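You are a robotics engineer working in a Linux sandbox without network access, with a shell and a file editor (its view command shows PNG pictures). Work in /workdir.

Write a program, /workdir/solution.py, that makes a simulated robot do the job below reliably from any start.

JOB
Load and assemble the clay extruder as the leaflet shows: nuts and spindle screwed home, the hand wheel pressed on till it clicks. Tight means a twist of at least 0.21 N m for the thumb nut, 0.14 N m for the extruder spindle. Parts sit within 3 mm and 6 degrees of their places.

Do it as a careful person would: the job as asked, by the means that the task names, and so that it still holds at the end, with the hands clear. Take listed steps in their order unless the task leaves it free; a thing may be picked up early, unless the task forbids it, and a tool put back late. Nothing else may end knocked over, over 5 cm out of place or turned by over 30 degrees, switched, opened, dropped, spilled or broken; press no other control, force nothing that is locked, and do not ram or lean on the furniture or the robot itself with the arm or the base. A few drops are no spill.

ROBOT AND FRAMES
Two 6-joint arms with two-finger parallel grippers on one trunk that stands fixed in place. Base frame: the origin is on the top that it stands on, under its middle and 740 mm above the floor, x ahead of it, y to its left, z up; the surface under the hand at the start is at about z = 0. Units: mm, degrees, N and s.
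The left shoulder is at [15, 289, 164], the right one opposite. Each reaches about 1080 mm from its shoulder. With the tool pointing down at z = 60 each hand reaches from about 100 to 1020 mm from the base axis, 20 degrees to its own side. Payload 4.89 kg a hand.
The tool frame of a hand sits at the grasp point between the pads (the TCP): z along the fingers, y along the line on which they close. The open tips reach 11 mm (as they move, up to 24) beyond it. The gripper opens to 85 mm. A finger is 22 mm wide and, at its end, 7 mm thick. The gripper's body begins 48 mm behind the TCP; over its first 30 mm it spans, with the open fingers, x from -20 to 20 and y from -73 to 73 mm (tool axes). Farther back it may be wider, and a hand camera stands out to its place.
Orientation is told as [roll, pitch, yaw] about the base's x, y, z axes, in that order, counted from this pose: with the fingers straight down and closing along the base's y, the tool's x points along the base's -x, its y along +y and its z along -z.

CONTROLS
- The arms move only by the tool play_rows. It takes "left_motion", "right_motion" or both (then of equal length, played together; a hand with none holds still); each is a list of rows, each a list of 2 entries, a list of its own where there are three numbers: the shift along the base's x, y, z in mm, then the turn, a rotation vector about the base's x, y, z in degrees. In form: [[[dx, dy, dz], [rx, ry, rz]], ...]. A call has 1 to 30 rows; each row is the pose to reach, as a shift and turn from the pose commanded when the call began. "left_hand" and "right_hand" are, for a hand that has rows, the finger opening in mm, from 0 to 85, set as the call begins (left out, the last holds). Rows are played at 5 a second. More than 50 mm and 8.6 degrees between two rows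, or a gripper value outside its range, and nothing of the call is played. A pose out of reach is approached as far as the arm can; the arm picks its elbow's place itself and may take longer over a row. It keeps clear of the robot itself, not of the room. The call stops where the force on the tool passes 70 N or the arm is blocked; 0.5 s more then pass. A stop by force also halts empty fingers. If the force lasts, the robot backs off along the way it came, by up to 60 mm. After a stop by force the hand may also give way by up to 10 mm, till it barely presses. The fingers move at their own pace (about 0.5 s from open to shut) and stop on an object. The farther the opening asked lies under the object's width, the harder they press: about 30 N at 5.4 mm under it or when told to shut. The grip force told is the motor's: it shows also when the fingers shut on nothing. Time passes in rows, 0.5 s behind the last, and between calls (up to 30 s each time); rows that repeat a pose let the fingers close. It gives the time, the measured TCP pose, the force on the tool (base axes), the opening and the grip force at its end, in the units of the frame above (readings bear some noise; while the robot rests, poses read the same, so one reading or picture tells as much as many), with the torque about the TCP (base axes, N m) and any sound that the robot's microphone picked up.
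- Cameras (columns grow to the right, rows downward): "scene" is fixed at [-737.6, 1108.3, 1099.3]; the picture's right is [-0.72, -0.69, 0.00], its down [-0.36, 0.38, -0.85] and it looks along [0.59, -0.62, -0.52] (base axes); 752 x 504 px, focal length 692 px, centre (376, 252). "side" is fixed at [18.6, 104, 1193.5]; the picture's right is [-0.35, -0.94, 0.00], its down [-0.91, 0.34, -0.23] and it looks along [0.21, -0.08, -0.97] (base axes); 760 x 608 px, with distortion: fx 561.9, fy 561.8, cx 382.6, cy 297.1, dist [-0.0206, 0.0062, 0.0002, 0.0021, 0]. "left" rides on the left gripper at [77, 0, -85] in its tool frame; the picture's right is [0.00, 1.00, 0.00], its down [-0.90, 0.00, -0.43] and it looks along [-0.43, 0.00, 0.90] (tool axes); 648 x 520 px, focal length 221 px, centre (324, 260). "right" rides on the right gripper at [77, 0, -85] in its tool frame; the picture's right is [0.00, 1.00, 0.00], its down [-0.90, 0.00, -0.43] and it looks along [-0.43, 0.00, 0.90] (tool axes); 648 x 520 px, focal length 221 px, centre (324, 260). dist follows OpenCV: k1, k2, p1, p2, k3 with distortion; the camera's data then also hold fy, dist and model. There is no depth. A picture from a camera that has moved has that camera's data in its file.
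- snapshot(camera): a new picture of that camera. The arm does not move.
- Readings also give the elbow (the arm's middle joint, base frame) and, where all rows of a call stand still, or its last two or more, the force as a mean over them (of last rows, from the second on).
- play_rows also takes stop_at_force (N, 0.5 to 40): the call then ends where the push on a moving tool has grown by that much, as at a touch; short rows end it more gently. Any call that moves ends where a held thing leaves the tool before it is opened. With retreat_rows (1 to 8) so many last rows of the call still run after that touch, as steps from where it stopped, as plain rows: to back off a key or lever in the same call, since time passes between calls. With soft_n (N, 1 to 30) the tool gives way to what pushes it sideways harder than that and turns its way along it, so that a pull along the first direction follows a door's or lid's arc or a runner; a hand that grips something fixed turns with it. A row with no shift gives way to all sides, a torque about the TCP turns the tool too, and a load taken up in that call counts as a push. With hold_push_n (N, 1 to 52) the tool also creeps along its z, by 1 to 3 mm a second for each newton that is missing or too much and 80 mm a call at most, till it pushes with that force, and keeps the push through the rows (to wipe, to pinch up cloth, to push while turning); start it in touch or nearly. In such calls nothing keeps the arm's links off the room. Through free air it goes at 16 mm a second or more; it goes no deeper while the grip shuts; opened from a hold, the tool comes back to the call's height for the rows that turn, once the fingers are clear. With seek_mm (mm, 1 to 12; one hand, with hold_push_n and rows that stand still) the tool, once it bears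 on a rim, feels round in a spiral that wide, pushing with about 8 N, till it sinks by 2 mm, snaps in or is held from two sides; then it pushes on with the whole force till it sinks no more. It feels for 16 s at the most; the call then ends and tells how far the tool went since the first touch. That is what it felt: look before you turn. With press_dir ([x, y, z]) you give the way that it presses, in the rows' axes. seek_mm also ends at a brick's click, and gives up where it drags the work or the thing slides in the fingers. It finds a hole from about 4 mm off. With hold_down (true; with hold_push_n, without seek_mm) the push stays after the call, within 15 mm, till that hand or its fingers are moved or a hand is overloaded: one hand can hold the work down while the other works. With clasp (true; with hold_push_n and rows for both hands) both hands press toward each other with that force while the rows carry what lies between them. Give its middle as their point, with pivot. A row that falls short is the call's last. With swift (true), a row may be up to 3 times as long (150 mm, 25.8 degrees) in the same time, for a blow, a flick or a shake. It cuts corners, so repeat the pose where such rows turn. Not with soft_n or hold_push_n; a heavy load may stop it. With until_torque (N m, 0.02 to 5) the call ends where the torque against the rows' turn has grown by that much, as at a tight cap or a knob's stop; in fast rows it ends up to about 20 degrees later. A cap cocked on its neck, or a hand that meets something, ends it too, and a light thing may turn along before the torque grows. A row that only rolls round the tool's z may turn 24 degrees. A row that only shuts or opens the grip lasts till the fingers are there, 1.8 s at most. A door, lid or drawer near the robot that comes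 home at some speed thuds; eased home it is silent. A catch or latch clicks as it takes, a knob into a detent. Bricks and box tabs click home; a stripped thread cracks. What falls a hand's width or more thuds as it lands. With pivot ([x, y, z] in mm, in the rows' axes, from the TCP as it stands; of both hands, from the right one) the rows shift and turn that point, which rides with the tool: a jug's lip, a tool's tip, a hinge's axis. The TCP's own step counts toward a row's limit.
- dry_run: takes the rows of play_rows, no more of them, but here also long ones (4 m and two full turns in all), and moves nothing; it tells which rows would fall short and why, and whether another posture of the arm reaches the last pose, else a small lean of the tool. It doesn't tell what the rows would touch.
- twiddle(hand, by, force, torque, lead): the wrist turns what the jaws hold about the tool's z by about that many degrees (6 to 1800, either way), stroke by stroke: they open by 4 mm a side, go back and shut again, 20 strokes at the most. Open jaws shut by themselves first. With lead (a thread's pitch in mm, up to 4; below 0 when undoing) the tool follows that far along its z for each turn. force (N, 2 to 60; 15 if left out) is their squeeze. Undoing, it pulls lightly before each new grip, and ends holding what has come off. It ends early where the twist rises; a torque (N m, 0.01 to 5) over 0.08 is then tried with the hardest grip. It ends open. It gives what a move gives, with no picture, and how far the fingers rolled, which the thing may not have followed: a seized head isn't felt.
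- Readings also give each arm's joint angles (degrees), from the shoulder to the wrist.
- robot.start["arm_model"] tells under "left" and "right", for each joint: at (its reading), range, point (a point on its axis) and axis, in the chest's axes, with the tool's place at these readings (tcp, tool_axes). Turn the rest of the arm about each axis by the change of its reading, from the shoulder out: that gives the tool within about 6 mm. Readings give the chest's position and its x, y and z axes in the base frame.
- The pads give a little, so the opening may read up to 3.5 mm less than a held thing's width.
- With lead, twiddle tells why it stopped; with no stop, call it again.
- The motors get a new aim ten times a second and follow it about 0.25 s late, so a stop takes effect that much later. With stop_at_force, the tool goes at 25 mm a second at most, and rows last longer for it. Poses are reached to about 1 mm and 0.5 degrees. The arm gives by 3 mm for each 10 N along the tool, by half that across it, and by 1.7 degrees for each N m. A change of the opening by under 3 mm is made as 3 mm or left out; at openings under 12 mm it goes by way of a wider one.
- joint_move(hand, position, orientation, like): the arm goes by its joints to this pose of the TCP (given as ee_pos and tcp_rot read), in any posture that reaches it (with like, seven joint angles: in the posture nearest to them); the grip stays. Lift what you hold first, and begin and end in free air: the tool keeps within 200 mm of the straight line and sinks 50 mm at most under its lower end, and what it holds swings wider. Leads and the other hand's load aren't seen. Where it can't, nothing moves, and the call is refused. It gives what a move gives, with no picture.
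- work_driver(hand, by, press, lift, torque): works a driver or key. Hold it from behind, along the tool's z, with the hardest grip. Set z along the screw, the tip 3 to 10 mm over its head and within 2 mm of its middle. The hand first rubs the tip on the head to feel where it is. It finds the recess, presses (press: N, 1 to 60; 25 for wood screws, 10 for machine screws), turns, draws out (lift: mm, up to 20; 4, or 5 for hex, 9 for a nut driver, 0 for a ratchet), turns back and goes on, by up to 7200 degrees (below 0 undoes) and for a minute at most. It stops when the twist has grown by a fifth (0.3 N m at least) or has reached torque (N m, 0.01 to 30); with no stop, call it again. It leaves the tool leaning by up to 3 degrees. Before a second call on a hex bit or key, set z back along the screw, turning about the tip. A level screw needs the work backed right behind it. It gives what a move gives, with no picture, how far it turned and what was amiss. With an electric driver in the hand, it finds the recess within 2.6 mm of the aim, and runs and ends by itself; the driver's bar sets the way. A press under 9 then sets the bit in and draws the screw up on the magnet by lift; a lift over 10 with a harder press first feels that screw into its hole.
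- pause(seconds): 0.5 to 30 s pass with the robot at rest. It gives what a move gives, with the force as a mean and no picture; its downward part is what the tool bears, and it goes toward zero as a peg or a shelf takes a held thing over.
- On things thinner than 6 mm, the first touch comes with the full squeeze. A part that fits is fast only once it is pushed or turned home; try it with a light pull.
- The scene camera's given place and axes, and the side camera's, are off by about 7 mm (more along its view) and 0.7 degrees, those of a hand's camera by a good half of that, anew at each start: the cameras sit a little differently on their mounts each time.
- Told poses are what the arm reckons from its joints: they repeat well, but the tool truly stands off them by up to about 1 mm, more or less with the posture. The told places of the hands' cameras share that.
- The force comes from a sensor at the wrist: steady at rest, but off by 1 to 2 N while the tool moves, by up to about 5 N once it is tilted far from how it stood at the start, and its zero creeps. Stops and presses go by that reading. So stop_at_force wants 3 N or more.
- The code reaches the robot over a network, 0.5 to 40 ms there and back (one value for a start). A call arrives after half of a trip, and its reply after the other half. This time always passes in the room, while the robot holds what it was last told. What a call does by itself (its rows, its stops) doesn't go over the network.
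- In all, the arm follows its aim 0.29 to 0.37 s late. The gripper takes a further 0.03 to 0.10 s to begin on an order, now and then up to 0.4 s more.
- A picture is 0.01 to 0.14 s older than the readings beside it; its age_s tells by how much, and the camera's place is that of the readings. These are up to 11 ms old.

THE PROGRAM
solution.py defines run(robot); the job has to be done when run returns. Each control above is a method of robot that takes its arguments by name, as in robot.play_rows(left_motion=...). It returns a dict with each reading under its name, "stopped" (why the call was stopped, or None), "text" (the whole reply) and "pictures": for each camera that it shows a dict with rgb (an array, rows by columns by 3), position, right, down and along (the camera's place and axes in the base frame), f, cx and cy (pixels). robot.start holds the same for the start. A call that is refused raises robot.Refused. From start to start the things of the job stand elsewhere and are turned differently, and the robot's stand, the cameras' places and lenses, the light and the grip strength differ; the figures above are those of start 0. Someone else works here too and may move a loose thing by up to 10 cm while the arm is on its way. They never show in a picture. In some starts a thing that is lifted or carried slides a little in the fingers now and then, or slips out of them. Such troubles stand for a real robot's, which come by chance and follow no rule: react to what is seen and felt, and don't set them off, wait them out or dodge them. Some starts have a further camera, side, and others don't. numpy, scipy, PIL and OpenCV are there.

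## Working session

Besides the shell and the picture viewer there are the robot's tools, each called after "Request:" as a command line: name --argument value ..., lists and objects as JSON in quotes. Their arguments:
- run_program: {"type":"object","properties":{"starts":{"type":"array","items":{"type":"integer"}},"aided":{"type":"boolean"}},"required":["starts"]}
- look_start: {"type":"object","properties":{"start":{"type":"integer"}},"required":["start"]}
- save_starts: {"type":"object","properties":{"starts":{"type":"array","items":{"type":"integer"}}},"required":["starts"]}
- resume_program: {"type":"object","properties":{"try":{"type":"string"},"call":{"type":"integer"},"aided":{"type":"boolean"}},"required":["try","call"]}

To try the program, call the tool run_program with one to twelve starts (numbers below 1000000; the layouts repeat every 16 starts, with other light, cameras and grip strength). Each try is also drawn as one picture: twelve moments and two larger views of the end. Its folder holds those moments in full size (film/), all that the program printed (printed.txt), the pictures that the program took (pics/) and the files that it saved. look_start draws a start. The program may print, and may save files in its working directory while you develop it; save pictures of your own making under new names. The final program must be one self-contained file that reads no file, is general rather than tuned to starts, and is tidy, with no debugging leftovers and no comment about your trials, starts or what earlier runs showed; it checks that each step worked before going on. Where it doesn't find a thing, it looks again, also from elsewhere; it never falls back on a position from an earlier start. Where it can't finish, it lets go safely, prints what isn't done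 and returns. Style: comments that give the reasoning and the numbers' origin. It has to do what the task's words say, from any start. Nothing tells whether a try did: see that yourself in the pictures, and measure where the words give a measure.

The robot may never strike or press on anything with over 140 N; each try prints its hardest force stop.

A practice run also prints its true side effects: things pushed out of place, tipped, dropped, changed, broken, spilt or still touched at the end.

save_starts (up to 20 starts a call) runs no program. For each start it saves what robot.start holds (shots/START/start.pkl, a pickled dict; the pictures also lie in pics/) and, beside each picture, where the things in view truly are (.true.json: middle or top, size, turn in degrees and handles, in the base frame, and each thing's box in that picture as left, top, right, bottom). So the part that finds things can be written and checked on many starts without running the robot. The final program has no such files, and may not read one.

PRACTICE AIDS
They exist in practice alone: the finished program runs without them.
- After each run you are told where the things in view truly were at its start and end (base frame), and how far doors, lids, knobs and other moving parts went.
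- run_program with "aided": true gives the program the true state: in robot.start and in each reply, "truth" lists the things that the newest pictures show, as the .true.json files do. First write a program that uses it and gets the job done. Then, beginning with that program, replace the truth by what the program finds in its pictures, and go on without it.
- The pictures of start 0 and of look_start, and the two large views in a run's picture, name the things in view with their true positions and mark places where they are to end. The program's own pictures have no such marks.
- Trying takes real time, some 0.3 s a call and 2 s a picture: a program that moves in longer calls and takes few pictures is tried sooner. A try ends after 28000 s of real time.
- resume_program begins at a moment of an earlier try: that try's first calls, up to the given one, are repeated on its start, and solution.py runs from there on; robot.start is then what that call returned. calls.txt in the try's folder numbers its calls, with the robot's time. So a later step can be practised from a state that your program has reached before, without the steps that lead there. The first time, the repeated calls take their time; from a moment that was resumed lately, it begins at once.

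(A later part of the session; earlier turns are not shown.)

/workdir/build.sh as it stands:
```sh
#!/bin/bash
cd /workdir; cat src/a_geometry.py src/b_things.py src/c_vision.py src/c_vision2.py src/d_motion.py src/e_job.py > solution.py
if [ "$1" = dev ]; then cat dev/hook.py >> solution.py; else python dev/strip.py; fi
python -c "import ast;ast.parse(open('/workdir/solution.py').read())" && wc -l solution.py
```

Request:
run_program --starts '[1000,1001,1002,1003,1004,1005,1006,1007,1008,1009,1010,1011]' --aided false

```text
start 1000: the program ran to its end; ended at 1330 s after 734 calls; force stops 0; side effects: none; picture: runs/024_start1000/film.png
truly, at the start (base frame, mm): star die middle [116.0, 228.0, 6.0], turned 55.0 degrees; extruder barrel middle [395.0, 171.0, 37.0], turned 107.0 degrees; pink clay billet middle [379.0, 82.0, 11.0], turned -138.0 degrees; yellow clay billet middle [132.0, 3.0, 11.0], turned 95.0 degrees; extruder piston middle [277.0, -141.0, 10.0], turned 171.0 degrees; extruder yoke middle [404.0, -181.0, 5.0], turned -105.0 degrees; thumb nut middle [172.0, 125.0, 8.0], turned 86.0 degrees; thumb nut middle [291.0, -237.0, 8.0], turned 66.0 degrees; extruder spindle middle [196.0, -134.0, 11.0], turned 177.0 degrees; hand wheel middle [402.0, -59.0, 10.0], turned -106.0 degrees; leaflet middle [563.0, 283.0, 133.0], turned -90.0 degrees; blue clay billet middle [285.0, 340.0, 11.0], turned -90.0 degrees
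truly, at the end (base frame, mm): star die middle [264.0, 15.0, 69.0], turned -46.0 degrees; extruder barrel middle [264.0, 15.0, 103.0], turned 62.0 degrees; pink clay billet middle [265.0, 13.0, 86.0], turned -149.0 degrees; yellow clay billet middle [265.0, 16.0, 108.0], turned 61.0 degrees; extruder piston middle [263.0, 15.0, 129.0], turned -171.0 degrees; extruder yoke middle [265.0, 15.0, 145.0], turned -90.0 degrees; thumb nut middle [265.0, -35.0, 158.0], turned 71.0 degrees; thumb nut middle [265.0, 65.0, 158.0], turned 122.0 degrees; extruder spindle middle [265.0, 15.0, 175.0], turned -115.0 degrees; hand wheel middle [265.0, 15.0, 209.0], turned -90.0 degrees; leaflet middle [563.0, 283.0, 133.0], turned -90.0 degrees; blue clay billet middle [285.0, 340.0, 11.0], turned -90.0 degrees; spindle rest middle [245.0, -320.0, 12.0], turned -90.0 degrees; ribbon die middle [185.0, 235.0, 6.0], turned -90.0 degrees
Trying again: the fingers didn't get the yellow billet.
The extruder is loaded and assembled.

start 1001: the program ran to its end; ended at 1267 s after 623 calls; force stops 0; side effects: none; picture: runs/024_start1001/film.png
truly, at the start (base frame, mm): star die middle [431.0, 27.0, 6.0], turned 40.0 degrees; extruder barrel middle [429.0, 126.0, 37.0], turned 69.0 degrees; pink clay billet middle [148.0, 124.0, 11.0], turned 52.0 degrees; yellow clay billet middle [414.0, 384.0, 11.0], turned 37.0 degrees; extruder piston middle [220.0, 90.0, 10.0], turned -114.0 degrees; extruder yoke middle [158.0, 16.0, 5.0], turned 98.0 degrees; thumb nut middle [116.0, -117.0, 8.0], turned 139.0 degrees; thumb nut middle [406.0, -76.0, 8.0], turned -35.0 degrees; extruder spindle middle [384.0, -274.0, 11.0], turned -27.0 degrees; hand wheel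 middle [328.0, -37.0, 10.0], turned -149.0 degrees; leaflet middle [566.0, 404.0, 133.0], turned -94.0 degrees; spindle rest middle [295.0, -220.0, 12.0], turned -90.0 degrees
truly, at the end (base frame, mm): star die middle [315.0, 115.0, 69.0], turned 28.0 degrees; extruder barrel middle [316.0, 116.0, 103.0], turned 8.0 degrees; pink clay billet middle [315.0, 116.0, 86.0], turned 61.0 degrees; yellow clay billet middle [315.0, 117.0, 108.0], turned -25.0 degrees; extruder piston middle [316.0, 115.0, 129.0], turned -124.0 degrees; extruder yoke middle [315.0, 115.0, 145.0], turned 90.0 degrees; thumb nut middle [315.0, 165.0, 158.0], turned 124.0 degrees; thumb nut middle [315.0, 65.0, 158.0], turned -19.0 degrees; extruder spindle middle [315.0, 115.0, 175.0], turned -117.0 degrees; hand wheel middle [315.0, 115.0, 209.0], turned -150.0 degrees; leaflet middle [566.0, 404.0, 133.0], turned -94.0 degrees; blue clay billet middle [335.0, 440.0, 11.0], turned -90.0 degrees; ribbon die middle [235.0, 335.0, 6.0], turned -90.0 degrees; spindle rest middle [295.0, -220.0, 12.0], turned -90.0 degrees
Trying again: the fingers didn't get the piston.
The extruder is loaded and assembled.

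start 1002: the program ran to its end; ended at 1290 s after 676 calls; force stops 0; side effects: none; picture: runs/024_start1002/film.png
truly, at the start (base frame, mm): star die middle [184.0, -117.0, 6.0], turned 108.0 degrees; extruder barrel middle [158.0, 351.0, 37.0], turned -40.0 degrees; pink clay billet middle [319.0, 156.0, 11.0], turned -138.0 degrees; yellow clay billet middle [389.0, 222.0, 11.0], turned 163.0 degrees; extruder piston middle [249.0, -184.0, 10.0], turned -61.0 degrees; extruder yoke middle [366.0, -285.0, 5.0], turned -77.0 degrees; thumb nut middle [290.0, -258.0, 8.0], turned -18.0 degrees; thumb nut middle [253.0, -67.0, 8.0], turned -118.0 degrees; extruder spindle middle [503.0, -171.0, 11.0], turned -150.0 degrees; hand wheel middle [356.0, -139.0, 10.0], turned 31.0 degrees; leaflet middle [555.0, 217.0, 133.0], turned -95.0 degrees; spindle rest middle [295.0, -320.0, 12.0], turned -90.0 degrees
truly, at the end (base frame, mm): star die middle [315.0, 15.0, 69.0], turned 113.0 degrees; extruder barrel middle [316.0, 15.0, 103.0], turned -115.0 degrees; pink clay billet middle [315.0, 15.0, 86.0], turned -150.0 degrees; yellow clay billet middle [317.0, 14.0, 108.0], turned 133.0 degrees; extruder piston middle [316.0, 14.0, 129.0], turned -56.0 degrees; extruder yoke middle [315.0, 15.0, 145.0], turned 90.0 degrees; thumb nut middle [315.0, 65.0, 158.0], turned -64.0 degrees; thumb nut middle [315.0, -35.0, 158.0], turned -119.0 degrees; extruder spindle middle [315.0, 15.0, 175.0], turned -114.0 degrees; hand wheel middle [315.0, 15.0, 209.0], turned 52.0 degrees; blue clay billet middle [335.0, 340.0, 11.0], turned -90.0 degrees; spindle rest middle [295.0, -320.0, 12.0], turned -90.0 degrees; leaflet middle [555.0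, 217.0, 133.0], turned -95.0 degrees; ribbon die middle [235.0, 235.0, 6.0], turned -90.0 degrees
Trying again: the star die slipped out of the fingers.
The extruder is loaded and assembled.

start 1003: the program ran to its end; ended at 1202 s after 624 calls; force stops 0; side effects: none; picture: runs/024_start1003/film.png
truly, at the start (base frame, mm): star die middle [178.0, 396.0, 6.0], turned -25.0 degrees; extruder barrel middle [-7.0, 156.0, 37.0], turned -9.0 degrees; pink clay billet middle [70.0, 104.0, 11.0], turned -120.0 degrees; yellow clay billet middle [250.0, 214.0, 11.0], turned -41.0 degrees; extruder piston middle [181.0, 144.0, 10.0], turned -172.0 degrees; extruder yoke middle [408.0, -40.0, 5.0], turned -7.0 degrees; thumb nut middle [400.0, -339.0, 8.0], turned -78.0 degrees; thumb nut middle [245.0, -412.0, 8.0], turned -102.0 degrees; extruder spindle middle [241.0, -210.0, 11.0], turned -39.0 degrees; hand wheel middle [190.0, -116.0, 10.0], turned -86.0 degrees; leaflet middle [473.0, 243.0, 133.0], turned -87.0 degrees
truly, at the end (base frame, mm): star die middle [265.0, 15.0, 69.0], turned -45.0 degrees; extruder barrel middle [265.0, 15.0, 103.0], turned 6.0 degrees; pink clay billet middle [265.0, 14.0, 86.0], turned -97.0 degrees; yellow clay billet middle [265.0, 15.0, 108.0], turned -70.0 degrees; extruder piston middle [265.0, 15.0, 129.0], turned -169.0 degrees; extruder yoke middle [265.0, 15.0, 145.0], turned -90.0 degrees; thumb nut middle [265.0, -35.0, 158.0], turned 6.0 degrees; thumb nut middle [265.0, 65.0, 158.0], turned -9.0 degrees; extruder spindle middle [265.0, 15.0, 175.0], turned -116.0 degrees; hand wheel middle [265.0, 15.0, 209.0], turned -89.0 degrees; leaflet middle [473.0, 243.0, 133.0],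 turned -87.0 degrees; blue clay billet middle [285.0, 340.0, 11.0], turned -90.0 degrees; spindle rest middle [245.0, -320.0, 12.0], turned -90.0 degrees; ribbon die middle [185.0, 235.0, 6.0], turned -90.0 degrees
The extruder is loaded and assembled.

start 1004: the program ran to its end; ended at 1312 s after 812 calls; force stops 0; side effects: none; picture: runs/024_start1004/film.png
truly, at the start (base frame, mm): star die middle [412.0, 265.0, 6.0], turned 113.0 degrees; extruder barrel middle [308.0, 321.0, 37.0], turned 55.0 degrees; pink clay billet middle [226.0, 130.0, 11.0], turned 180.0 degrees; yellow clay billet middle [450.0, 103.0, 11.0], turned -83.0 degrees; extruder piston middle [317.0, -308.0, 10.0], turned 21.0 degrees; extruder yoke middle [287.0, -27.0, 5.0], turned -162.0 degrees; thumb nut middle [449.0, -80.0, 8.0], turned 169.0 degrees; thumb nut middle [271.0, -137.0, 8.0], turned -109.0 degrees; extruder spindle middle [224.0, -298.0, 11.0], turned 163.0 degrees; hand wheel middle [203.0, 58.0, 10.0], turned 51.0 degrees; leaflet middle [582.0, 413.0, 133.0], turned -86.0 degrees; spindle rest middle [295.0, -220.0, 12.0], turned -90.0 degrees
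truly, at the end (base frame, mm): star die middle [315.0, 116.0, 69.0], turned 53.0 degrees; extruder barrel middle [315.0, 116.0, 103.0], turned -20.0 degrees; pink clay billet middle [315.0, 115.0, 86.0], turned 152.0 degrees; yellow clay billet middle [315.0, 114.0, 108.0], turned -114.0 degrees; extruder piston middle [316.0, 116.0, 129.0], turned 66.0 degrees; extruder yoke middle [314.0, 115.0, 145.0], turned -90.0 degrees; thumb nut middle [315.0, 65.0, 158.0], turned -147.0 degrees; thumb nut middle [315.0, 165.0, 158.0], turned -66.0 degrees; extruder spindle middle [314.0, 115.0, 175.0], turned -118.0 degrees; hand wheel middle [314.0, 115.0, 209.0], turned 44.0 degrees; leaflet middle [582.0, 413.0, 133.0], turned -86.0 degrees; blue clay billet middle [335.0, 440.0, 11.0], turned -90.0 degrees; ribbon die middle [235.0, 335.0, 6.0], turned -90.0 degrees; spindle rest middle [295.0, -220.0, 12.0], turned -90.0 degrees
Trying again: the fingers didn't get the pink billet.
The extruder is loaded and assembled.

start 1005: the program ran to its end; ended at 1304 s after 665 calls; force stops 0; side effects: none; picture: runs/024_start1005/film.png
truly, at the start (base frame, mm): star die middle [187.0, 70.0, 6.0], turned 53.0 degrees; extruder barrel middle [385.0, 148.0, 37.0], turned 134.0 degrees; pink clay billet middle [168.0, 234.0, 11.0], turned 9.0 degrees; yellow clay billet middle [274.0, 171.0, 11.0], turned -94.0 degrees; extruder piston middle [145.0, -85.0, 10.0], turned 74.0 degrees; extruder yoke middle [283.0, -207.0, 5.0], turned -88.0 degrees; thumb nut middle [431.0, -256.0, 8.0], turned 3.0 degrees; thumb nut middle [186.0, -7.0, 8.0], turned 121.0 degrees; extruder spindle middle [528.0, -156.0, 11.0], turned 40.0 degrees; hand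 wheel middle [54.0, -173.0, 10.0], turned 89.0 degrees; leaflet middle [542.0, 204.0, 133.0], turned -91.0 degrees; blue clay billet middle [335.0, 340.0, 11.0], turned -90.0 degrees
truly, at the end (base frame, mm): star die middle [314.0, 15.0, 69.0], turned 93.0 degrees; extruder barrel middle [314.0, 15.0, 103.0], turned 80.0 degrees; pink clay billet middle [315.0, 14.0, 86.0], turned -14.0 degrees; yellow clay billet middle [314.0, 14.0, 108.0], turned -101.0 degrees; extruder piston middle [314.0, 15.0, 129.0], turned 36.0 degrees; extruder yoke middle [314.0, 16.0, 145.0], turned -90.0 degrees; thumb nut middle [315.0, 65.0, 158.0], turned 62.0 degrees; thumb nut middle [315.0, -35.0, 158.0], turned 134.0 degrees; extruder spindle middle [314.0, 16.0, 175.0], turned -136.0 degrees; hand wheel middle [314.0, 16.0, 209.0], turned -14.0 degrees; blue clay billet middle [335.0, 340.0, 11.0], turned -90.0 degrees; spindle rest middle [295.0, -320.0, 12.0], turned -90.0 degrees; leaflet middle [542.0, 204.0, 133.0], turned -91.0 degrees; ribbon die middle [235.0, 235.0, 6.0], turned -90.0 degrees
Trying again: the thumb nut isn't where it was seen.
The extruder is loaded and assembled.

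start 1006: the program ran to its end; ended at 1254 s after 766 calls; force stops 0; side effects: none; picture: runs/024_start1006/film.png
truly, at the start (base frame, mm): star die middle [202.0, 62.0, 6.0], turned 168.0 degrees; extruder barrel middle [379.0, 68.0, 37.0], turned -103.0 degrees; pink clay billet middle [281.0, 349.0, 11.0], turned -64.0 degrees; yellow clay billet middle [134.0, 197.0, 11.0], turned -178.0 degrees; extruder piston middle [397.0, -298.0, 10.0], turned -105.0 degrees; extruder yoke middle [489.0, -36.0, 5.0], turned -130.0 degrees; thumb nut middle [353.0, -185.0, 8.0], turned -16.0 degrees; thumb nut middle [323.0, -250.0, 8.0], turned -39.0 degrees; extruder spindle middle [269.0, -168.0, 11.0], turned 16.0 degrees; hand wheel middle [185.0, -44.0, 10.0], turned 113.0 degrees; leaflet middle [608.0, 278.0, 133.0], turned -95.0 degrees; spindle rest middle [295.0, -370.0, 12.0], turned -90.0 degrees; blue clay billet middle [335.0, 290.0, 11.0], turned -90.0 degrees; ribbon die middle [235.0, 185.0, 6.0], turned -90.0 degrees
truly, at the end (base frame, mm): star die middle [315.0, -35.0, 69.0], turned 157.0 degrees; extruder barrel middle [314.0, -35.0, 103.0], turned -163.0 degrees; pink clay billet middle [314.0, -36.0, 86.0], turned -111.0 degrees; yellow clay billet middle [315.0, -35.0, 108.0], turned -179.0 degrees; extruder piston middle [315.0, -35.0, 129.0], turned -55.0 degrees; extruder yoke middle [315.0, -35.0, 145.0], turned -90.0 degrees; thumb nut middle [315.0, -85.0, 158.0], turned -65.0 degrees; thumb nut middle [315.0, 15.0, 158.0], turned -60.0 degrees; extruder spindle middle [315.0, -35.0, 175.0], turned -139.0 degrees; hand wheel middle [315.0, -35.0, 209.0], turned 107.0 degrees; spindle rest middle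 [295.0, -370.0, 12.0], turned -90.0 degrees; leaflet middle [608.0, 278.0, 133.0], turned -95.0 degrees; blue clay billet middle [335.0, 290.0, 11.0], turned -90.0 degrees; ribbon die middle [235.0, 185.0, 6.0], turned -90.0 degrees
The extruder is loaded and assembled.

start 1007: the program ran to its end; ended at 1390 s after 789 calls; force stops 0; side effects: none; picture: runs/024_start1007/film.png
truly, at the start (base frame, mm): star die middle [59.0, 75.0, 6.0], turned 171.0 degrees; extruder barrel middle [247.0, 98.0, 37.0], turned 97.0 degrees; pink clay billet middle [282.0, 183.0, 11.0], turned 172.0 degrees; yellow clay billet middle [390.0, -14.0, 11.0], turned -87.0 degrees; extruder piston middle [228.0, -273.0, 10.0], turned 153.0 degrees; extruder yoke middle [525.0, -175.0, 5.0], turned -163.0 degrees; thumb nut middle [264.0, -157.0, 8.0], turned -130.0 degrees; thumb nut middle [338.0, -178.0, 8.0], turned -9.0 degrees; extruder spindle middle [328.0, -110.0, 13.0], turned -83.0 degrees; hand wheel middle [427.0, -80.0, 10.0], turned -171.0 degrees; leaflet middle [449.0, 288.0, 133.0], turned -89.0 degrees
truly, at the end (base frame, mm): star die middle [265.0, -35.0, 69.0], turned -52.0 degrees; extruder barrel middle [265.0, -35.0, 103.0], turned 82.0 degrees; pink clay billet middle [263.0, -35.0, 86.0], turned 157.0 degrees; yellow clay billet middle [266.0, -36.0, 108.0], turned -84.0 degrees; extruder piston middle [265.0, -35.0, 129.0], turned 153.0 degrees; extruder yoke middle [265.0, -36.0, 145.0], turned -90.0 degrees; thumb nut middle [265.0, -85.0, 158.0], turned -22.0 degrees; thumb nut middle [265.0, 15.0, 158.0], turned -60.0 degrees; extruder spindle middle [265.0, -36.0, 175.0], turned -92.0 degrees; hand wheel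 middle [265.0, -36.0, 209.0], turned -150.0 degrees; leaflet middle [449.0, 288.0, 133.0], turned -89.0 degrees; spindle rest middle [245.0, -370.0, 12.0], turned -90.0 degrees; blue clay billet middle [285.0, 290.0, 11.0], turned -90.0 degrees
Trying again: no hand can take the spindle where it is.
The extruder is loaded and assembled.

start 1008: the program ran to its end; ended at 1427 s after 838 calls; force stops 0; side effects: none; picture: runs/024_start1008/film.png
truly, at the start (base frame, mm): star die middle [95.0, 28.0, 6.0], turned 18.0 degrees; extruder barrel middle [429.0, 5.0, 37.0], turned -76.0 degrees; pink clay billet middle [293.0, 327.0, 11.0], turned -26.0 degrees; yellow clay billet middle [316.0, 74.0, 11.0], turned 41.0 degrees; extruder piston middle [339.0, -209.0, 10.0], turned 179.0 degrees; extruder yoke middle [496.0, -122.0, 5.0], turned 176.0 degrees; thumb nut middle [235.0, -247.0, 8.0], turned -174.0 degrees; thumb nut middle [403.0, -519.0, 8.0], turned 71.0 degrees; extruder spindle middle [154.0, -136.0, 11.0], turned 167.0 degrees; hand wheel middle [401.0, -296.0, 10.0], turned 28.0 degrees; leaflet middle [603.0, 189.0, 133.0], turned -97.0 degrees; blue clay billet middle [335.0, 240.0, 11.0], turned -90.0 degrees; spindle rest middle [295.0, -420.0, 12.0], turned -90.0 degrees
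truly, at the end (base frame, mm): star die middle [315.0, -85.0, 69.0], turned 147.0 degrees; extruder barrel middle [315.0, -85.0, 103.0], turned -61.0 degrees; pink clay billet middle [315.0, -85.0, 86.0], turned -101.0 degrees; yellow clay billet middle [315.0, -85.0, 108.0], turned 30.0 degrees; extruder piston middle [315.0, -85.0, 129.0], turned 168.0 degrees; extruder yoke middle [316.0, -85.0, 145.0], turned -90.0 degrees; thumb nut middle [315.0, -135.0, 158.0], turned -144.0 degrees; thumb nut middle [315.0, -35.0, 158.0], turned 177.0 degrees; extruder spindle middle [316.0, -85.0, 175.0], turned -155.0 degrees; hand wheel middle [316.0, -85.0, 209.0], turned 45.0 degrees; spindle rest middle [295.0, -420.0, 12.0], turned -90.0 degrees; blue clay billet middle [335.0, 240.0, 11.0], turned -90.0 degrees; leaflet middle [603.0, 189.0, 133.0], turned -97.0 degrees; clay flower middle [265.0, 732.0, 29.0], turned -90.0 degrees
Trying again: the star die isn't where it was seen.
The extruder is loaded and assembled.

start 1009: the program ran to its end; ended at 1332 s after 664 calls; force stops 0; side effects: none; picture: runs/024_start1009/film.png
truly, at the start (base frame, mm): star die middle [135.0, 109.0, 6.0], turned 43.0 degrees; extruder barrel middle [370.0, -101.0, 37.0], turned 169.0 degrees; pink clay billet middle [185.0, 275.0, 11.0], turned 106.0 degrees; yellow clay billet middle [286.0, -171.0, 11.0], turned -37.0 degrees; extruder piston middle [275.0, -290.0, 10.0], turned -117.0 degrees; extruder yoke middle [454.0, -181.0, 5.0], turned -67.0 degrees; thumb nut middle [86.0, -50.0, 8.0], turned 162.0 degrees; thumb nut middle [154.0, 1.0, 8.0], turned -163.0 degrees; extruder spindle middle [-3.0, -233.0, 11.0], turned -157.0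 degrees; hand wheel middle [188.0, -457.0, 10.0], turned 94.0 degrees; leaflet middle [470.0, 302.0, 133.0], turned -106.0 degrees
truly, at the end (base frame, mm): star die middle [265.0, -35.0, 69.0], turned -34.0 degrees; extruder barrel middle [265.0, -35.0, 103.0], turned -160.0 degrees; pink clay billet middle [265.0, -35.0, 86.0], turned -42.0 degrees; yellow clay billet middle [265.0, -36.0, 108.0], turned -32.0 degrees; extruder piston middle [265.0, -35.0, 129.0], turned -101.0 degrees; extruder yoke middle [265.0, -35.0, 145.0], turned 90.0 degrees; thumb nut middle [265.0, 15.0, 158.0], turned -156.0 degrees; thumb nut middle [265.0, -85.0, 158.0], turned 12.0 degrees; extruder spindle middle [265.0, -35.0, 175.0], turned -138.0 degrees; hand wheel middle [265.0, -35.0, 209.0], turned 165.0 degrees; leaflet middle [470.0, 302.0, 133.0], turned -106.0 degrees; spindle rest middle [245.0, -370.0, 12.0], turned -90.0 degrees; blue clay billet middle [285.0, 290.0, 11.0], turned -90.0 degrees
The extruder is loaded and assembled.

start 1010: the program ran to its end; ended at 1192 s after 615 calls; force stops 0; side effects: none; picture: runs/024_start1010/film.png
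truly, at the start (base frame, mm): star die middle [109.0, -1.0, 6.0], turned -77.0 degrees; extruder barrel middle [142.0, 205.0, 37.0], turned 4.0 degrees; pink clay billet middle [241.0, 166.0, 11.0], turned -44.0 degrees; yellow clay billet middle [430.0, 23.0, 11.0], turned -30.0 degrees; extruder piston middle [203.0, 71.0, 10.0], turned -42.0 degrees; extruder yoke middle [344.0, -229.0, 5.0], turned 170.0 degrees; thumb nut middle [222.0, -1.0, 8.0], turned -99.0 degrees; thumb nut middle [256.0, -122.0, 8.0], turned 146.0 degrees; extruder spindle middle [483.0, -265.0, 11.0], turned -94.0 degrees; hand wheel middle [486.0, -79.0, 10.0], turned -90.0 degrees; leaflet middle [573.0, 331.0, 133.0], turned -81.0 degrees
truly, at the end (base frame, mm): star die middle [315.0, 15.0, 69.0], turned -180.0 degrees; extruder barrel middle [315.0, 15.0, 103.0], turned -26.0 degrees; pink clay billet middle [316.0, 16.0, 86.0], turned -54.0 degrees; yellow clay billet middle [315.0, 15.0, 108.0], turned -36.0 degrees; extruder piston middle [314.0, 15.0, 129.0], turned -41.0 degrees; extruder yoke middle [315.0, 14.0, 145.0], turned -90.0 degrees; thumb nut middle [315.0, -35.0, 158.0], turned -167.0 degrees; thumb nut middle [315.0, 65.0, 158.0], turned 96.0 degrees; extruder spindle middle [315.0, 14.0, 175.0], turned -117.0 degrees; hand wheel middle [315.0, 14.0, 209.0], turned -75.0 degrees; leaflet middle [573.0, 331.0, 133.0], turned -81.0 degrees; blue clay billet middle [335.0, 340.0, 11.0], turned -90.0 degrees; spindle rest middle [295.0, -320.0, 12.0], turned -90.0 degrees; ribbon die middle [235.0, 235.0, 6.0], turned -90.0 degrees
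The extruder is loaded and assembled.

start 1011: the program ran to its end; ended at 1444 s after 946 calls; force stops 0; side effects: none; picture: runs/024_start1011/film.png
truly, at the start (base frame, mm): star die middle [306.0, 232.0, 6.0], turned 70.0 degrees; extruder barrel middle [31.0, 144.0, 37.0], turned 110.0 degrees; pink clay billet middle [196.0, 208.0, 11.0], turned 90.0 degrees; yellow clay billet middle [326.0, 70.0, 11.0], turned -114.0 degrees; extruder piston middle [95.0, 13.0, 10.0], turned 117.0 degrees; extruder yoke middle [379.0, -112.0, 5.0], turned -145.0 degrees; thumb nut middle [352.0, -414.0, 8.0], turned 16.0 degrees; thumb nut middle [195.0, -111.0, 8.0], turned 73.0 degrees; extruder spindle middle [106.0, -196.0, 11.0], turned -157.0 degrees; hand wheel middle [263.0, -256.0, 10.0], turned -93.0 degrees; leaflet middle [498.0, 286.0, 133.0], turned -96.0 degrees
truly, at the end (base frame, mm): star die middle [215.0, 15.0, 69.0], turned 9.0 degrees; extruder barrel middle [215.0, 14.0, 103.0], turned 111.0 degrees; pink clay billet middle [216.0, 16.0, 86.0], turned 72.0 degrees; yellow clay billet middle [216.0, 14.0, 108.0], turned -122.0 degrees; extruder piston middle [215.0, 14.0, 129.0], turned 28.0 degrees; extruder yoke middle [215.0, 15.0, 145.0], turned -90.0 degrees; thumb nut middle [215.0, 65.0, 158.0], turned 45.0 degrees; thumb nut middle [215.0, -35.0, 158.0], turned 132.0 degrees; extruder spindle middle [215.0, 15.0, 175.0], turned -98.0 degrees; hand wheel middle [215.0, 15.0, 209.0], turned -56.0 degrees; leaflet middle [498.0, 286.0, 133.0], turned -96.0 degrees; blue clay billet middle [235.0, 340.0, 11.0], turned -90.0 degrees; spindle rest middle [195.0, -320.0, 12.0], turned -90.0 degrees
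Trying again: the fingers didn't get the star die.
The extruder is loaded and assembled.
```

View /workdir/runs/024_start1007/film.png

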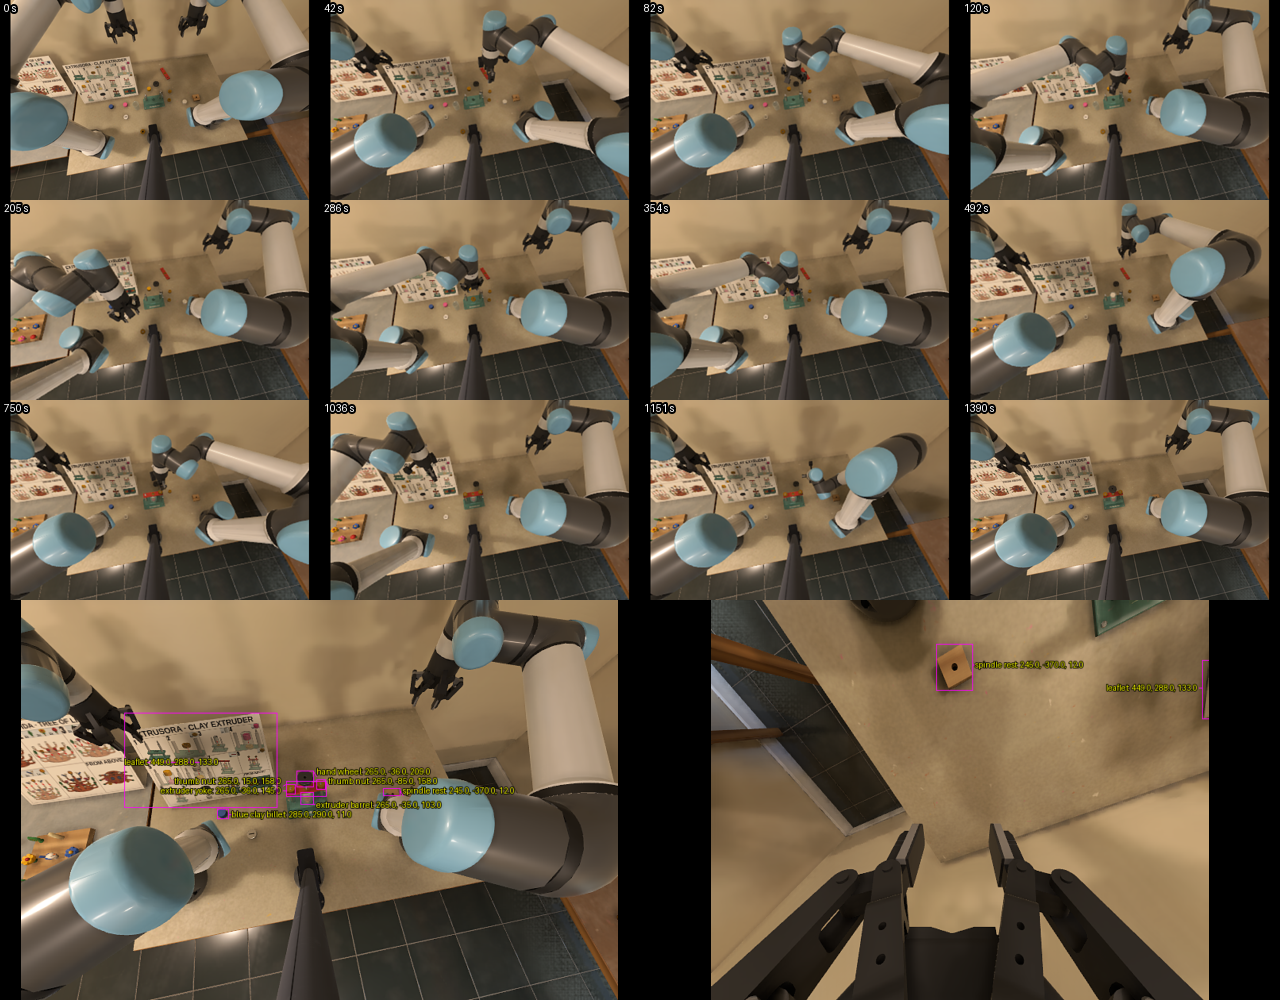

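```bash
cd /workdir && cp solution.py tmp/solution_024.py && ls runs/024_start1007 runs/024_start1007/film && head -5 runs/024_start1007/calls.txt | cut -c1-250 && for s in runs/024_start*; do echo $s $(grep -c twiddle $s/calls.txt); done; grep -n twiddle runs/024_start1007/calls.txt | cut -c1-260
```

```text
runs/024_start1007:
calls.txt
film
film.png
pics
printed.txt
solution.py

runs/024_start1007/film:
00_0s.png
01_42s.png
02_82s.png
03_120s.png
04_205s.png
05_286s.png
06_354s.png
07_492s.png
08_750s.png
09_1036s.png
10_1151s.png
11_1390s.png
1 0.1 s dry_run
2 1.6 s play_rows
3 2.7 s play_rows
4 2.8 s dry_run
5 4.0 s play_rows
runs/024_start1000 8
runs/024_start1001 8
runs/024_start1002 8
runs/024_start1003 8
runs/024_start1004 8
runs/024_start1005 8
runs/024_start1006 8
runs/024_start1007 8
runs/024_start1008 8
runs/024_start1009 8
runs/024_start1010 8
runs/024_start1011 8
495:495 649.1 s twiddle
496:496 709.6 s twiddle
497:497 743.8 s twiddle
549:549 871.7 s twiddle
550:550 934.8 s twiddle
551:551 971.5 s twiddle
723:723 1257.9 s twiddle
724:724 1302.4 s twiddle
```

```bash
cd /workdir && ls runs/024_start1007/pics | head -5; ls runs/024_start1007/pics | wc -l; ls runs/024_start1007/pics | grep png | tr '\n' ' '; echo; awk 'NR>=551 && NR<=725' runs/024_start1007/calls.txt | awk '{printf "%s:%s ", $1, substr($4,1,4)}'; ls runs | grep -E "start(15|31|47)$"; for d in $(ls -d runs/*start31 runs/*start47); do echo $d; grep -E "spindl|Trying" $d/trace.txt | cut -c1-160 | head -12; done
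```

```text
000_left.json
000_left.png
000_right.json
000_right.png
000_scene.json
174
000_left.png 000_right.png 000_scene.png 000_side.png 008_left.png 012_left.png 017_left.png 021_left.png 026_left.png 030_left.png 039_right.png 044_right.png 048_right.png 053_right.png 058_right.png 062_right.png 068_right.png 074_right.png 078_right.png 086_right.png 091_right.png 096_right.png 106_left.png 111_left.png 116_left.png 123_left.png 128_left.png 133_left.png 217_left.png 245_left.png 272_left.png 277_left.png 284_left.png 309_left.png 313_left.png 321_left.png 344_left.png 348_left.png 356_left.png 379_left.png 383_left.png 406_right.png 429_right.png 452_right.png 456_right.png 464_right.png 488_right.png 492_right.png 499_right.png 522_right.png 526_right.png 547_right.png 551_right.png 558_right.png 581_right.png 585_right.png 604_right.png 608_right.png 614_right.png 618_right.png 623_right.png 627_right.png 631_right.png 635_right.png 639_right.png 643_right.png 651_left.png 655_left.png 659_left.png 664_left.png 668_left.png 672_left.png 680_right.png 685_right.png 691_right.png 703_right.png 727_right.png 733_right.png 761_right.png 765_right.png 782_right.png 786_right.png 793_right.png 816_right.png 820_right.png 834_right.png 838_right.png 
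551:twid 552:play 553:dry_ 554:play 555:play 556:play 557:snap 558:dry_ 559:play 560:play 561:snap 562:dry_ 563:play 564:play 565:play 566:snap 567:dry_ 568:play 569:play 570:snap 571:dry_ 572:play 573:play 574:play 575:snap 576:dry_ 577:play 578:play 579:snap 580:dry_ 581:play 582:play 583:snap 584:dry_ 585:play 586:play 587:snap 588:dry_ 589:play 590:play 591:snap 592:dry_ 593:play 594:play 595:snap 596:dry_ 597:play 598:play 599:play 600:dry_ 601:play 602:play 603:snap 604:dry_ 605:play 606:play 607:snap 608:dry_ 609:play 610:play 611:snap 612:dry_ 613:play 614:play 615:snap 616:dry_ 617:play 618:play 619:snap 620:dry_ 621:play 622:play 623:snap 624:dry_ 625:play 626:play 627:play 628:dry_ 629:play 630:play 631:snap 632:dry_ 633:play 634:play 635:play 636:snap 637:dry_ 638:play 639:play 640:play 641:play 642:snap 643:dry_ 644:dry_ 645:dry_ 646:dry_ 647:play 648:dry_ 649:play 650:play 651:play 652:play 653:snap 654:play 655:play 656:play 657:play 658:play 659:play 660:play 661:dry_ 662:play 663:play 664:play 665:play 666:play 667:play 668:play 669:play 670:play 671:dry_ 672:dry_ 673:play 674:dry_ 675:play 676:play 677:snap 678:dry_ 679:dry_ 680:play 681:dry_ 682:play 683:snap 684:play 685:play 686:play 687:play 688:play 689:play 690:play 691:dry_ 692:play 693:play 694:play 695:play 696:play 697:play 698:play 699:play 700:play 701:play 702:play 703:play 704:play 705:play 706:dry_ 707:play 708:play 709:play 710:snap 711:dry_ 712:play 713:play 714:snap 715:play 716:dry_ 717:play 718:play 719:play 720:play 721:play 722:play 723:twid 724:twid 725:play 015_start31
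017_start31
019_start47
021_start47
runs/015_start31
runs/017_start31
 538 r spindl grasped [351.2 -105. 29.6] lean 34 op 25.6 21.0 err [5.2 0.1 0.6] tilt 90 81
 540 r spindl lifted lean 34 op 25.6 21.5 err [4.5 0.8 1. ] tilt 90 81
 545 r spindl carried lean 47 op 25.6 21.7 err [5.6 0.3 1.4] tilt 9 0
 551 r spindl felt [0.4 0.3 5.3] F [-1.0 -0.1 0.8] True
 552 r spindl sought [-12.3 2.2 -31.6] F [-2.0 0.1 1.2] [[-12.3 1.8 -36.8]]
 563 r spindl inspected None [-81.4 4.2 11. ] 80
Trying again: no hand can take the spindle where it is.
 624 r spindl trouble
 634 r spindl inspected None [-81.4 4.2 11. ] 80
Trying again: the spindle isnt where it was seen.
 697 l spindl trouble
 710 l spindl inspected None [-82.1 4.1 11. ] 80
runs/019_start47
Stopped: the yoke doesnt go home. Not done: yoke thumb nut thumb nut spindle hand wheel.
runs/021_start47
Trying again: dropped on purpose.
Trying again: dropped on purpose.
Stopped: the barrel is not to be seen. Not done: barrel pink billet yellow billet piston yoke thumb nut thumb nut spindle hand wheel.grep: runs/015_start31/trace.txt: No such file or directory
```

```bash
cd /workdir && ./build.sh dev && cat dev/t_plan.py dev/t_plan2.py dev/sets.py dev/lg.py
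```

```text
1503 solution.py
exec(open('/workdir/dev/lg.py').read())
class R:
    class Refused(Exception): pass
    def __init__(s):
        s.start={'left_ee_pos':[400,430,330],'left_tcp_rot':[0,0,0],'right_ee_pos':[400,-430,330],'right_tcp_rot':[0,0,0],'left_opening':85,'right_opening':85}; s.n=0
    def dry_run(s,**k): s.n+=1; return {'text':'every row is in reach'}
def world(s):
    T,arms,V=calibrated(s); r=R(); job=Job(r); job.park=lambda:None
    for a in job.arms: a.stand=arms[a.name].stand
    job.fixtures=[Thing(STAND,job.arm.stand),Thing(LEAFLET,true_leaflet(T)),Thing(WALL,job.arm.stand)]
    V=[v for v in V if v.tag in('survey','stand')]
    f=f'/workdir/tmp/stock{s}.pkl'
    if not os.path.exists(f):
        job.take_stock(V); pickle.dump([(LOOSE.index(t.kind),t.pose.p,t.pose.R) for t in job.loose],open(f,'wb'))
    job.loose=[Thing(LOOSE[i],Pose(p,Rm)) for i,p,Rm in pickle.load(open(f,'rb'))]
    return job
def chain(job,thing,step):
    out=''
    for k in range(5):
        try: g,op,m=job.plan(thing,step); goal,aim=m.goal,m.rest
        except Failure: return out+'**NONE'
        out+='e'*m.step.endwise+f"{job.arm.name[0]}{g.lean:.0f}{'t' if op-m.step.width<10 else ''}"+('' if aim is None else f">{aim[0]} ")
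        if aim is None: return out
        thing.pose=goal
    return out+'**LOOP'
import os
if __name__=='__main__':
  for s in starts()[int(sys.argv[1])::2]:
    job=world(s); t0=time.time(); o=[]
    for step in STEPS:
        thing=job.nearest(step); o.append(step.kind.name[:3]+':'+chain(job,thing,step))
        thing.pose=job.seat(step,step.home); job.loose.remove(thing); job.fitted.append(thing)
    print(s,*o,job.arm.robot.n,round(time.time()-t0),flush=True)
exec(open('/workdir/dev/t_plan.py').read().split("if __name__")[0])
rng=np.random.default_rng(int(sys.argv[1])); t0=time.time()
for s in starts()[int(sys.argv[1])::4]:
    job=world(s); o=[]
    for step in STEPS:
        thing=job.nearest(step); K=step.kind
        for rest in K.rests[1:] or K.rests:
            if K is YOKE and rest[0]==90: continue
            for _ in range(999):
                pose=Pose((*(job.arm.stand.p[:2]+rng.uniform(-1,1,2)*(220,330)),rest[1]),spin(rng.uniform(0,360))@turn((0,rest[0],0)))
                d=min(x.distance(K.hull(pose)).min() for x in job.obstacles(but=thing)[1:])
                if 0<d<(6 if rest[0]==90 else 60): break
            thing.pose=pose; r=chain(job,thing,step); o.append(f'{K.name[:3]}{rest[0]}:'+r+(str((pose.p-job.arm.stand.p)[:2].round()) if '**' in r else ''))
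        thing.pose=job.seat(step,step.home); job.loose.remove(thing); job.fitted.append(thing)
    print(s,' | '.join(o),round(time.time()-t0),flush=True)
exec(open('/workdir/dev/lg.py').read())
import os
def initial(name):
    """views of the first survey, truth, covers"""
    if isinstance(name,int):
        T,arms,V=calibrated(name); V=[v for v in V if v.tag in('survey','stand')]; st=arms['left'].stand
    else:
        L=log(name); last={p['cam']:p for p in L}; P=[]
        for p in L:
            if p['tag'] not in('survey','circle_stand'): break
            P.append(p)
        V=[]
        for p in P:
            q=dict(p); q['mount']=last[p['cam']]['mount']; q['stand']=last[p['cam']]['stand']; V.append(view(q))
        T={t['name']:t for p in P for t in p['truth'] or []}; st=V[-1].arm.stand
    cov=MAST+ARM_FEET+solids_of([Thing(STAND,st),Thing(LEAFLET,true_leaflet(T))])
    return V,T,cov
NAMES=list(starts())+[os.path.basename(r) for r in sorted(glob.glob('/workdir/runs/019*')+glob.glob('/workdir/runs/021*'))]
exec(open('/workdir/dev/vis.py').read())
src=open('/workdir/src/d_motion.py').read(); exec(src); exec(open('/workdir/src/e_job.py').read())
def log(run):
    return pickle.load(open(glob.glob(f'/workdir/runs/{run}*/log.pkl')[0],'rb'))
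def view(p,between=None):
    a=FakeArm(p['cam']); a.mount=Pose(*p['mount']); a.stand=p['stand'] and Pose(*p['stand']); q=dict(p); q['rgb']=cv2.imdecode(p['rgb'],1)
    v=View(q,a,p['tag'] in('grasped','lifted','carried','measure_in_hand') if between is None else between); v.pic=q; v.tag=p['tag']; v.tool=Pose(*p['tool']); return v
```

Request:
run_program --starts '[1007,63,79,95,111,127]' --aided true

```text
start 1007: the program ran to its end; ended at 1464 s after 880 calls; force stops 0; side effects: none; picture: runs/025_start1007/film.png
truly, at the start (base frame, mm): star die middle [59.0, 75.0, 6.0], turned 171.0 degrees; extruder barrel middle [247.0, 98.0, 37.0], turned 97.0 degrees; pink clay billet middle [282.0, 183.0, 11.0], turned 172.0 degrees; yellow clay billet middle [390.0, -14.0, 11.0], turned -87.0 degrees; extruder piston middle [228.0, -273.0, 10.0], turned 153.0 degrees; extruder yoke middle [525.0, -175.0, 5.0], turned -163.0 degrees; thumb nut middle [264.0, -157.0, 8.0], turned -130.0 degrees; thumb nut middle [338.0, -178.0, 8.0], turned -9.0 degrees; extruder spindle middle [328.0, -110.0, 13.0], turned -83.0 degrees; hand wheel middle [427.0, -80.0, 10.0], turned -171.0 degrees; leaflet middle [449.0, 288.0, 133.0], turned -89.0 degrees
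truly, at the end (base frame, mm): star die middle [264.0, -35.0, 69.0], turned -53.0 degrees; extruder barrel middle [265.0, -35.0, 103.0], turned 81.0 degrees; pink clay billet middle [264.0, -35.0, 86.0], turned 158.0 degrees; yellow clay billet middle [265.0, -35.0, 108.0], turned -84.0 degrees; extruder piston middle [264.0, -34.0, 129.0], turned 154.0 degrees; extruder yoke middle [265.0, -36.0, 145.0], turned -90.0 degrees; thumb nut middle [265.0, -85.0, 158.0], turned -31.0 degrees; thumb nut middle [265.0, 15.0, 158.0], turned -60.0 degrees; extruder spindle middle [265.0, -36.0, 175.0], turned 89.0 degrees; hand wheel middle [265.0, -36.0, 209.0], turned -149.0 degrees; leaflet middle [449.0, 288.0, 133.0], turned -89.0 degrees; spindle rest middle [245.0, -370.0, 12.0], turned -90.0 degrees; blue clay billet middle [285.0, 290.0, 11.0], turned -90.0 degrees
Trying again: no hand can take the spindle where it is.
Trying again: the fingers didnt get the spindle.
The extruder is loaded and assembled.
real 907

start 63: the program ran to its end; ended at 1613 s after 947 calls; force stops 0; side effects: none; picture: runs/025_start63/film.png
truly, at the start (base frame, mm): star die middle [59.0, 75.0, 6.0], turned 171.0 degrees; extruder barrel middle [247.0, 98.0, 37.0], turned 97.0 degrees; pink clay billet middle [282.0, 183.0, 11.0], turned 172.0 degrees; yellow clay billet middle [390.0, -14.0, 11.0], turned -87.0 degrees; extruder piston middle [228.0, -273.0, 10.0], turned 153.0 degrees; extruder yoke middle [525.0, -175.0, 5.0], turned -163.0 degrees; thumb nut middle [264.0, -157.0, 8.0], turned -130.0 degrees; thumb nut middle [338.0, -178.0, 8.0], turned -9.0 degrees; extruder spindle middle [328.0, -110.0, 13.0], turned -83.0 degrees; hand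 wheel middle [427.0, -80.0, 10.0], turned -171.0 degrees; leaflet middle [449.0, 288.0, 133.0], turned -89.0 degrees; blue clay billet middle [285.0, 290.0, 11.0], turned -90.0 degrees
truly, at the end (base frame, mm): star die middle [265.0, -35.0, 69.0], turned -52.0 degrees; extruder barrel middle [266.0, -35.0, 103.0], turned 81.0 degrees; pink clay billet middle [266.0, -34.0, 86.0], turned 157.0 degrees; yellow clay billet middle [265.0, -35.0, 108.0], turned -84.0 degrees; extruder piston middle [266.0, -36.0, 129.0], turned 153.0 degrees; extruder yoke middle [265.0, -36.0, 145.0], turned -90.0 degrees; thumb nut middle [265.0, -85.0, 158.0], turned 18.0 degrees; thumb nut middle [265.0, 15.0, 158.0], turned -62.0 degrees; extruder spindle middle [265.0, -36.0, 175.0], turned -113.0 degrees; hand wheel middle [265.0, -36.0, 209.0], turned -148.0 degrees; leaflet middle [449.0, 288.0, 133.0], turned -89.0 degrees; spindle rest middle [245.0, -370.0, 12.0], turned -90.0 degrees; blue clay billet middle [285.0, 290.0, 11.0], turned -90.0 degrees
Trying again: no hand can take the spindle where it is.
Trying again: the spindle doesnt find its way in.
The extruder is loaded and assembled.
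real 1012

start 79: the program ran to its end; ended at 1278 s after 746 calls; force stops 0; side effects: none; picture: runs/025_start79/film.png
truly, at the start (base frame, mm): star die middle [59.0, 75.0, 6.0], turned 171.0 degrees; extruder barrel middle [247.0, 97.0, 37.0], turned 97.0 degrees; pink clay billet middle [282.0, 183.0, 11.0], turned 172.0 degrees; yellow clay billet middle [390.0, -14.0, 11.0], turned -87.0 degrees; extruder piston middle [227.0, -273.0, 10.0], turned 153.0 degrees; extruder yoke middle [525.0, -175.0, 5.0], turned -163.0 degrees; thumb nut middle [264.0, -157.0, 8.0], turned -130.0 degrees; thumb nut middle [338.0, -178.0, 8.0], turned -9.0 degrees; extruder spindle middle [328.0, -110.0, 13.0], turned -83.0 degrees; hand wheel middle [427.0, -80.0, 10.0], turned -171.0 degrees; leaflet middle [449.0, 288.0, 133.0], turned -89.0 degrees
truly, at the end (base frame, mm): star die middle [265.0, -35.0, 69.0], turned -68.0 degrees; extruder barrel middle [266.0, -35.0, 103.0], turned 82.0 degrees; pink clay billet middle [266.0, -34.0, 86.0], turned 142.0 degrees; yellow clay billet middle [266.0, -35.0, 108.0], turned -101.0 degrees; extruder piston middle [266.0, -34.0, 129.0], turned 152.0 degrees; extruder yoke middle [265.0, -35.0, 145.0], turned -90.0 degrees; thumb nut middle [265.0, -85.0, 158.0], turned -11.0 degrees; thumb nut middle [265.0, 15.0, 158.0], turned -38.0 degrees; extruder spindle middle [265.0, -35.0, 175.0], turned -122.0 degrees; hand wheel middle [265.0, -35.0, 209.0], turned -148.0 degrees; leaflet middle [449.0, 288.0, 133.0], turned -89.0 degrees; spindle rest middle [245.0, -370.0, 12.0], turned -90.0 degrees; blue clay billet middle [285.0, 290.0, 11.0], turned -90.0 degrees
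The extruder is loaded and assembled.
real 817

start 95: the program ran to its end; ended at 1412 s after 842 calls; force stops 0; side effects: none; picture: runs/025_start95/film.png
truly, at the start (base frame, mm): star die middle [59.0, 75.0, 6.0], turned 171.0 degrees; extruder barrel middle [247.0, 98.0, 37.0], turned 97.0 degrees; pink clay billet middle [282.0, 183.0, 11.0], turned 172.0 degrees; yellow clay billet middle [390.0, -14.0, 11.0], turned -87.0 degrees; extruder piston middle [228.0, -273.0, 10.0], turned 153.0 degrees; extruder yoke middle [525.0, -175.0, 5.0], turned -163.0 degrees; thumb nut middle [264.0, -157.0, 8.0], turned -130.0 degrees; thumb nut middle [338.0, -178.0, 8.0], turned -9.0 degrees; extruder spindle middle [328.0, -110.0, 13.0], turned -83.0 degrees; hand wheel middle [427.0, -80.0, 10.0], turned -171.0 degrees; leaflet middle [449.0, 288.0, 133.0], turned -89.0 degrees
truly, at the end (base frame, mm): star die middle [264.0, -35.0, 69.0], turned 26.0 degrees; extruder barrel middle [265.0, -35.0, 103.0], turned 84.0 degrees; pink clay billet middle [265.0, -34.0, 86.0], turned 157.0 degrees; yellow clay billet middle [266.0, -35.0, 108.0], turned -84.0 degrees; extruder piston middle [264.0, -34.0, 129.0], turned 143.0 degrees; extruder yoke middle [265.0, -36.0, 145.0], turned -90.0 degrees; thumb nut middle [265.0, -85.0, 158.0], turned -28.0 degrees; thumb nut middle [265.0, 15.0, 158.0], turned -56.0 degrees; extruder spindle middle [265.0, -36.0, 175.0], turned -115.0 degrees; hand wheel middle [265.0, -36.0, 209.0], turned -148.0 degrees; leaflet middle [449.0, 288.0, 133.0], turned -89.0 degrees; spindle rest middle [245.0, -370.0, 12.0], turned -90.0 degrees; blue clay billet middle [285.0, 290.0, 11.0], turned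 -90.0 degrees
Trying again: the left hand was stopped on its way: stopped in row 3 left hand: the held thing left the tool; the commanded pose is now the measured one.
The extruder is loaded and assembled.
real 933

start 111: the program ran to its end; ended at 1415 s after 813 calls; force stops 0; side effects: none; picture: runs/025_start111/film.png
truly, at the start (base frame, mm): star die middle [59.0, 75.0, 6.0], turned 171.0 degrees; extruder barrel middle [247.0, 97.0, 37.0], turned 97.0 degrees; pink clay billet middle [282.0, 183.0, 11.0], turned 172.0 degrees; yellow clay billet middle [390.0, -14.0, 11.0], turned -87.0 degrees; extruder piston middle [227.0, -273.0, 10.0], turned 153.0 degrees; extruder yoke middle [525.0, -175.0, 5.0], turned -163.0 degrees; thumb nut middle [264.0, -157.0, 8.0], turned -130.0 degrees; thumb nut middle [338.0, -178.0, 8.0], turned -9.0 degrees; extruder spindle middle [328.0, -110.0, 13.0], turned -83.0 degrees; hand wheel middle [427.0, -80.0, 10.0], turned -171.0 degrees; leaflet middle [449.0, 288.0, 133.0], turned -89.0 degrees; spindle rest middle [245.0, -370.0, 12.0], turned -90.0 degrees
truly, at the end (base frame, mm): star die middle [265.0, -36.0, 69.0], turned -55.0 degrees; extruder barrel middle [265.0, -35.0, 103.0], turned 81.0 degrees; pink clay billet middle [264.0, -35.0, 86.0], turned 150.0 degrees; yellow clay billet middle [264.0, -35.0, 108.0], turned -85.0 degrees; extruder piston middle [265.0, -34.0, 129.0], turned 164.0 degrees; extruder yoke middle [265.0, -35.0, 145.0], turned -90.0 degrees; thumb nut middle [265.0, -85.0, 158.0], turned 16.0 degrees; thumb nut middle [265.0, 15.0, 158.0], turned -13.0 degrees; extruder spindle middle [265.0, -35.0, 175.0], turned -115.0 degrees; hand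 wheel middle [265.0, -35.0, 209.0], turned -144.0 degrees; leaflet middle [449.0, 288.0, 133.0], turned -89.0 degrees; spindle rest middle [245.0, -370.0, 12.0], turned -90.0 degrees; blue clay billet middle [285.0, 290.0, 11.0], turned -90.0 degrees
The extruder is loaded and assembled.
real 871

start 127: the program ran to its end; ended at 1456 s after 876 calls; force stops 0; side effects: none; picture: runs/025_start127/film.png
truly, at the start (base frame, mm): star die middle [59.0, 75.0, 6.0], turned 171.0 degrees; extruder barrel middle [247.0, 97.0, 37.0], turned 97.0 degrees; pink clay billet middle [282.0, 183.0, 11.0], turned 172.0 degrees; yellow clay billet middle [390.0, -14.0, 11.0], turned -87.0 degrees; extruder piston middle [227.0, -273.0, 10.0], turned 153.0 degrees; extruder yoke middle [525.0, -175.0, 5.0], turned -163.0 degrees; thumb nut middle [264.0, -157.0, 8.0], turned -130.0 degrees; thumb nut middle [338.0, -178.0, 8.0], turned -9.0 degrees; extruder spindle middle [328.0, -110.0, 13.0], turned -83.0 degrees; hand wheel middle [427.0, -80.0, 10.0], turned -171.0 degrees; leaflet middle [449.0, 288.0, 133.0], turned -89.0 degrees; blue clay billet middle [285.0, 290.0, 11.0], turned -90.0 degrees
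truly, at the end (base frame, mm): star die middle [265.0, -35.0, 69.0], turned 140.0 degrees; extruder barrel middle [265.0, -34.0, 103.0], turned 81.0 degrees; pink clay billet middle [266.0, -34.0, 86.0], turned 151.0 degrees; yellow clay billet middle [264.0, -35.0, 108.0], turned -79.0 degrees; extruder piston middle [265.0, -34.0, 129.0], turned 154.0 degrees; extruder yoke middle [265.0, -36.0, 145.0], turned -90.0 degrees; thumb nut middle [265.0, -85.0, 158.0], turned 21.0 degrees; thumb nut middle [265.0, 15.0, 158.0], turned 7.0 degrees; extruder spindle middle [265.0, -36.0, 175.0], turned -121.0 degrees; hand wheel middle [265.0, -36.0, 209.0], turned -150.0 degrees; leaflet middle [449.0, 288.0, 133.0], turned -89.0 degrees; spindle rest middle [245.0, -370.0, 12.0], turned -90.0 degrees; blue clay billet middle [285.0, 290.0, 11.0], turned -90.0 degrees
Trying again: the star die slipped out of the fingers.
The extruder is loaded and assembled.
real 892
```

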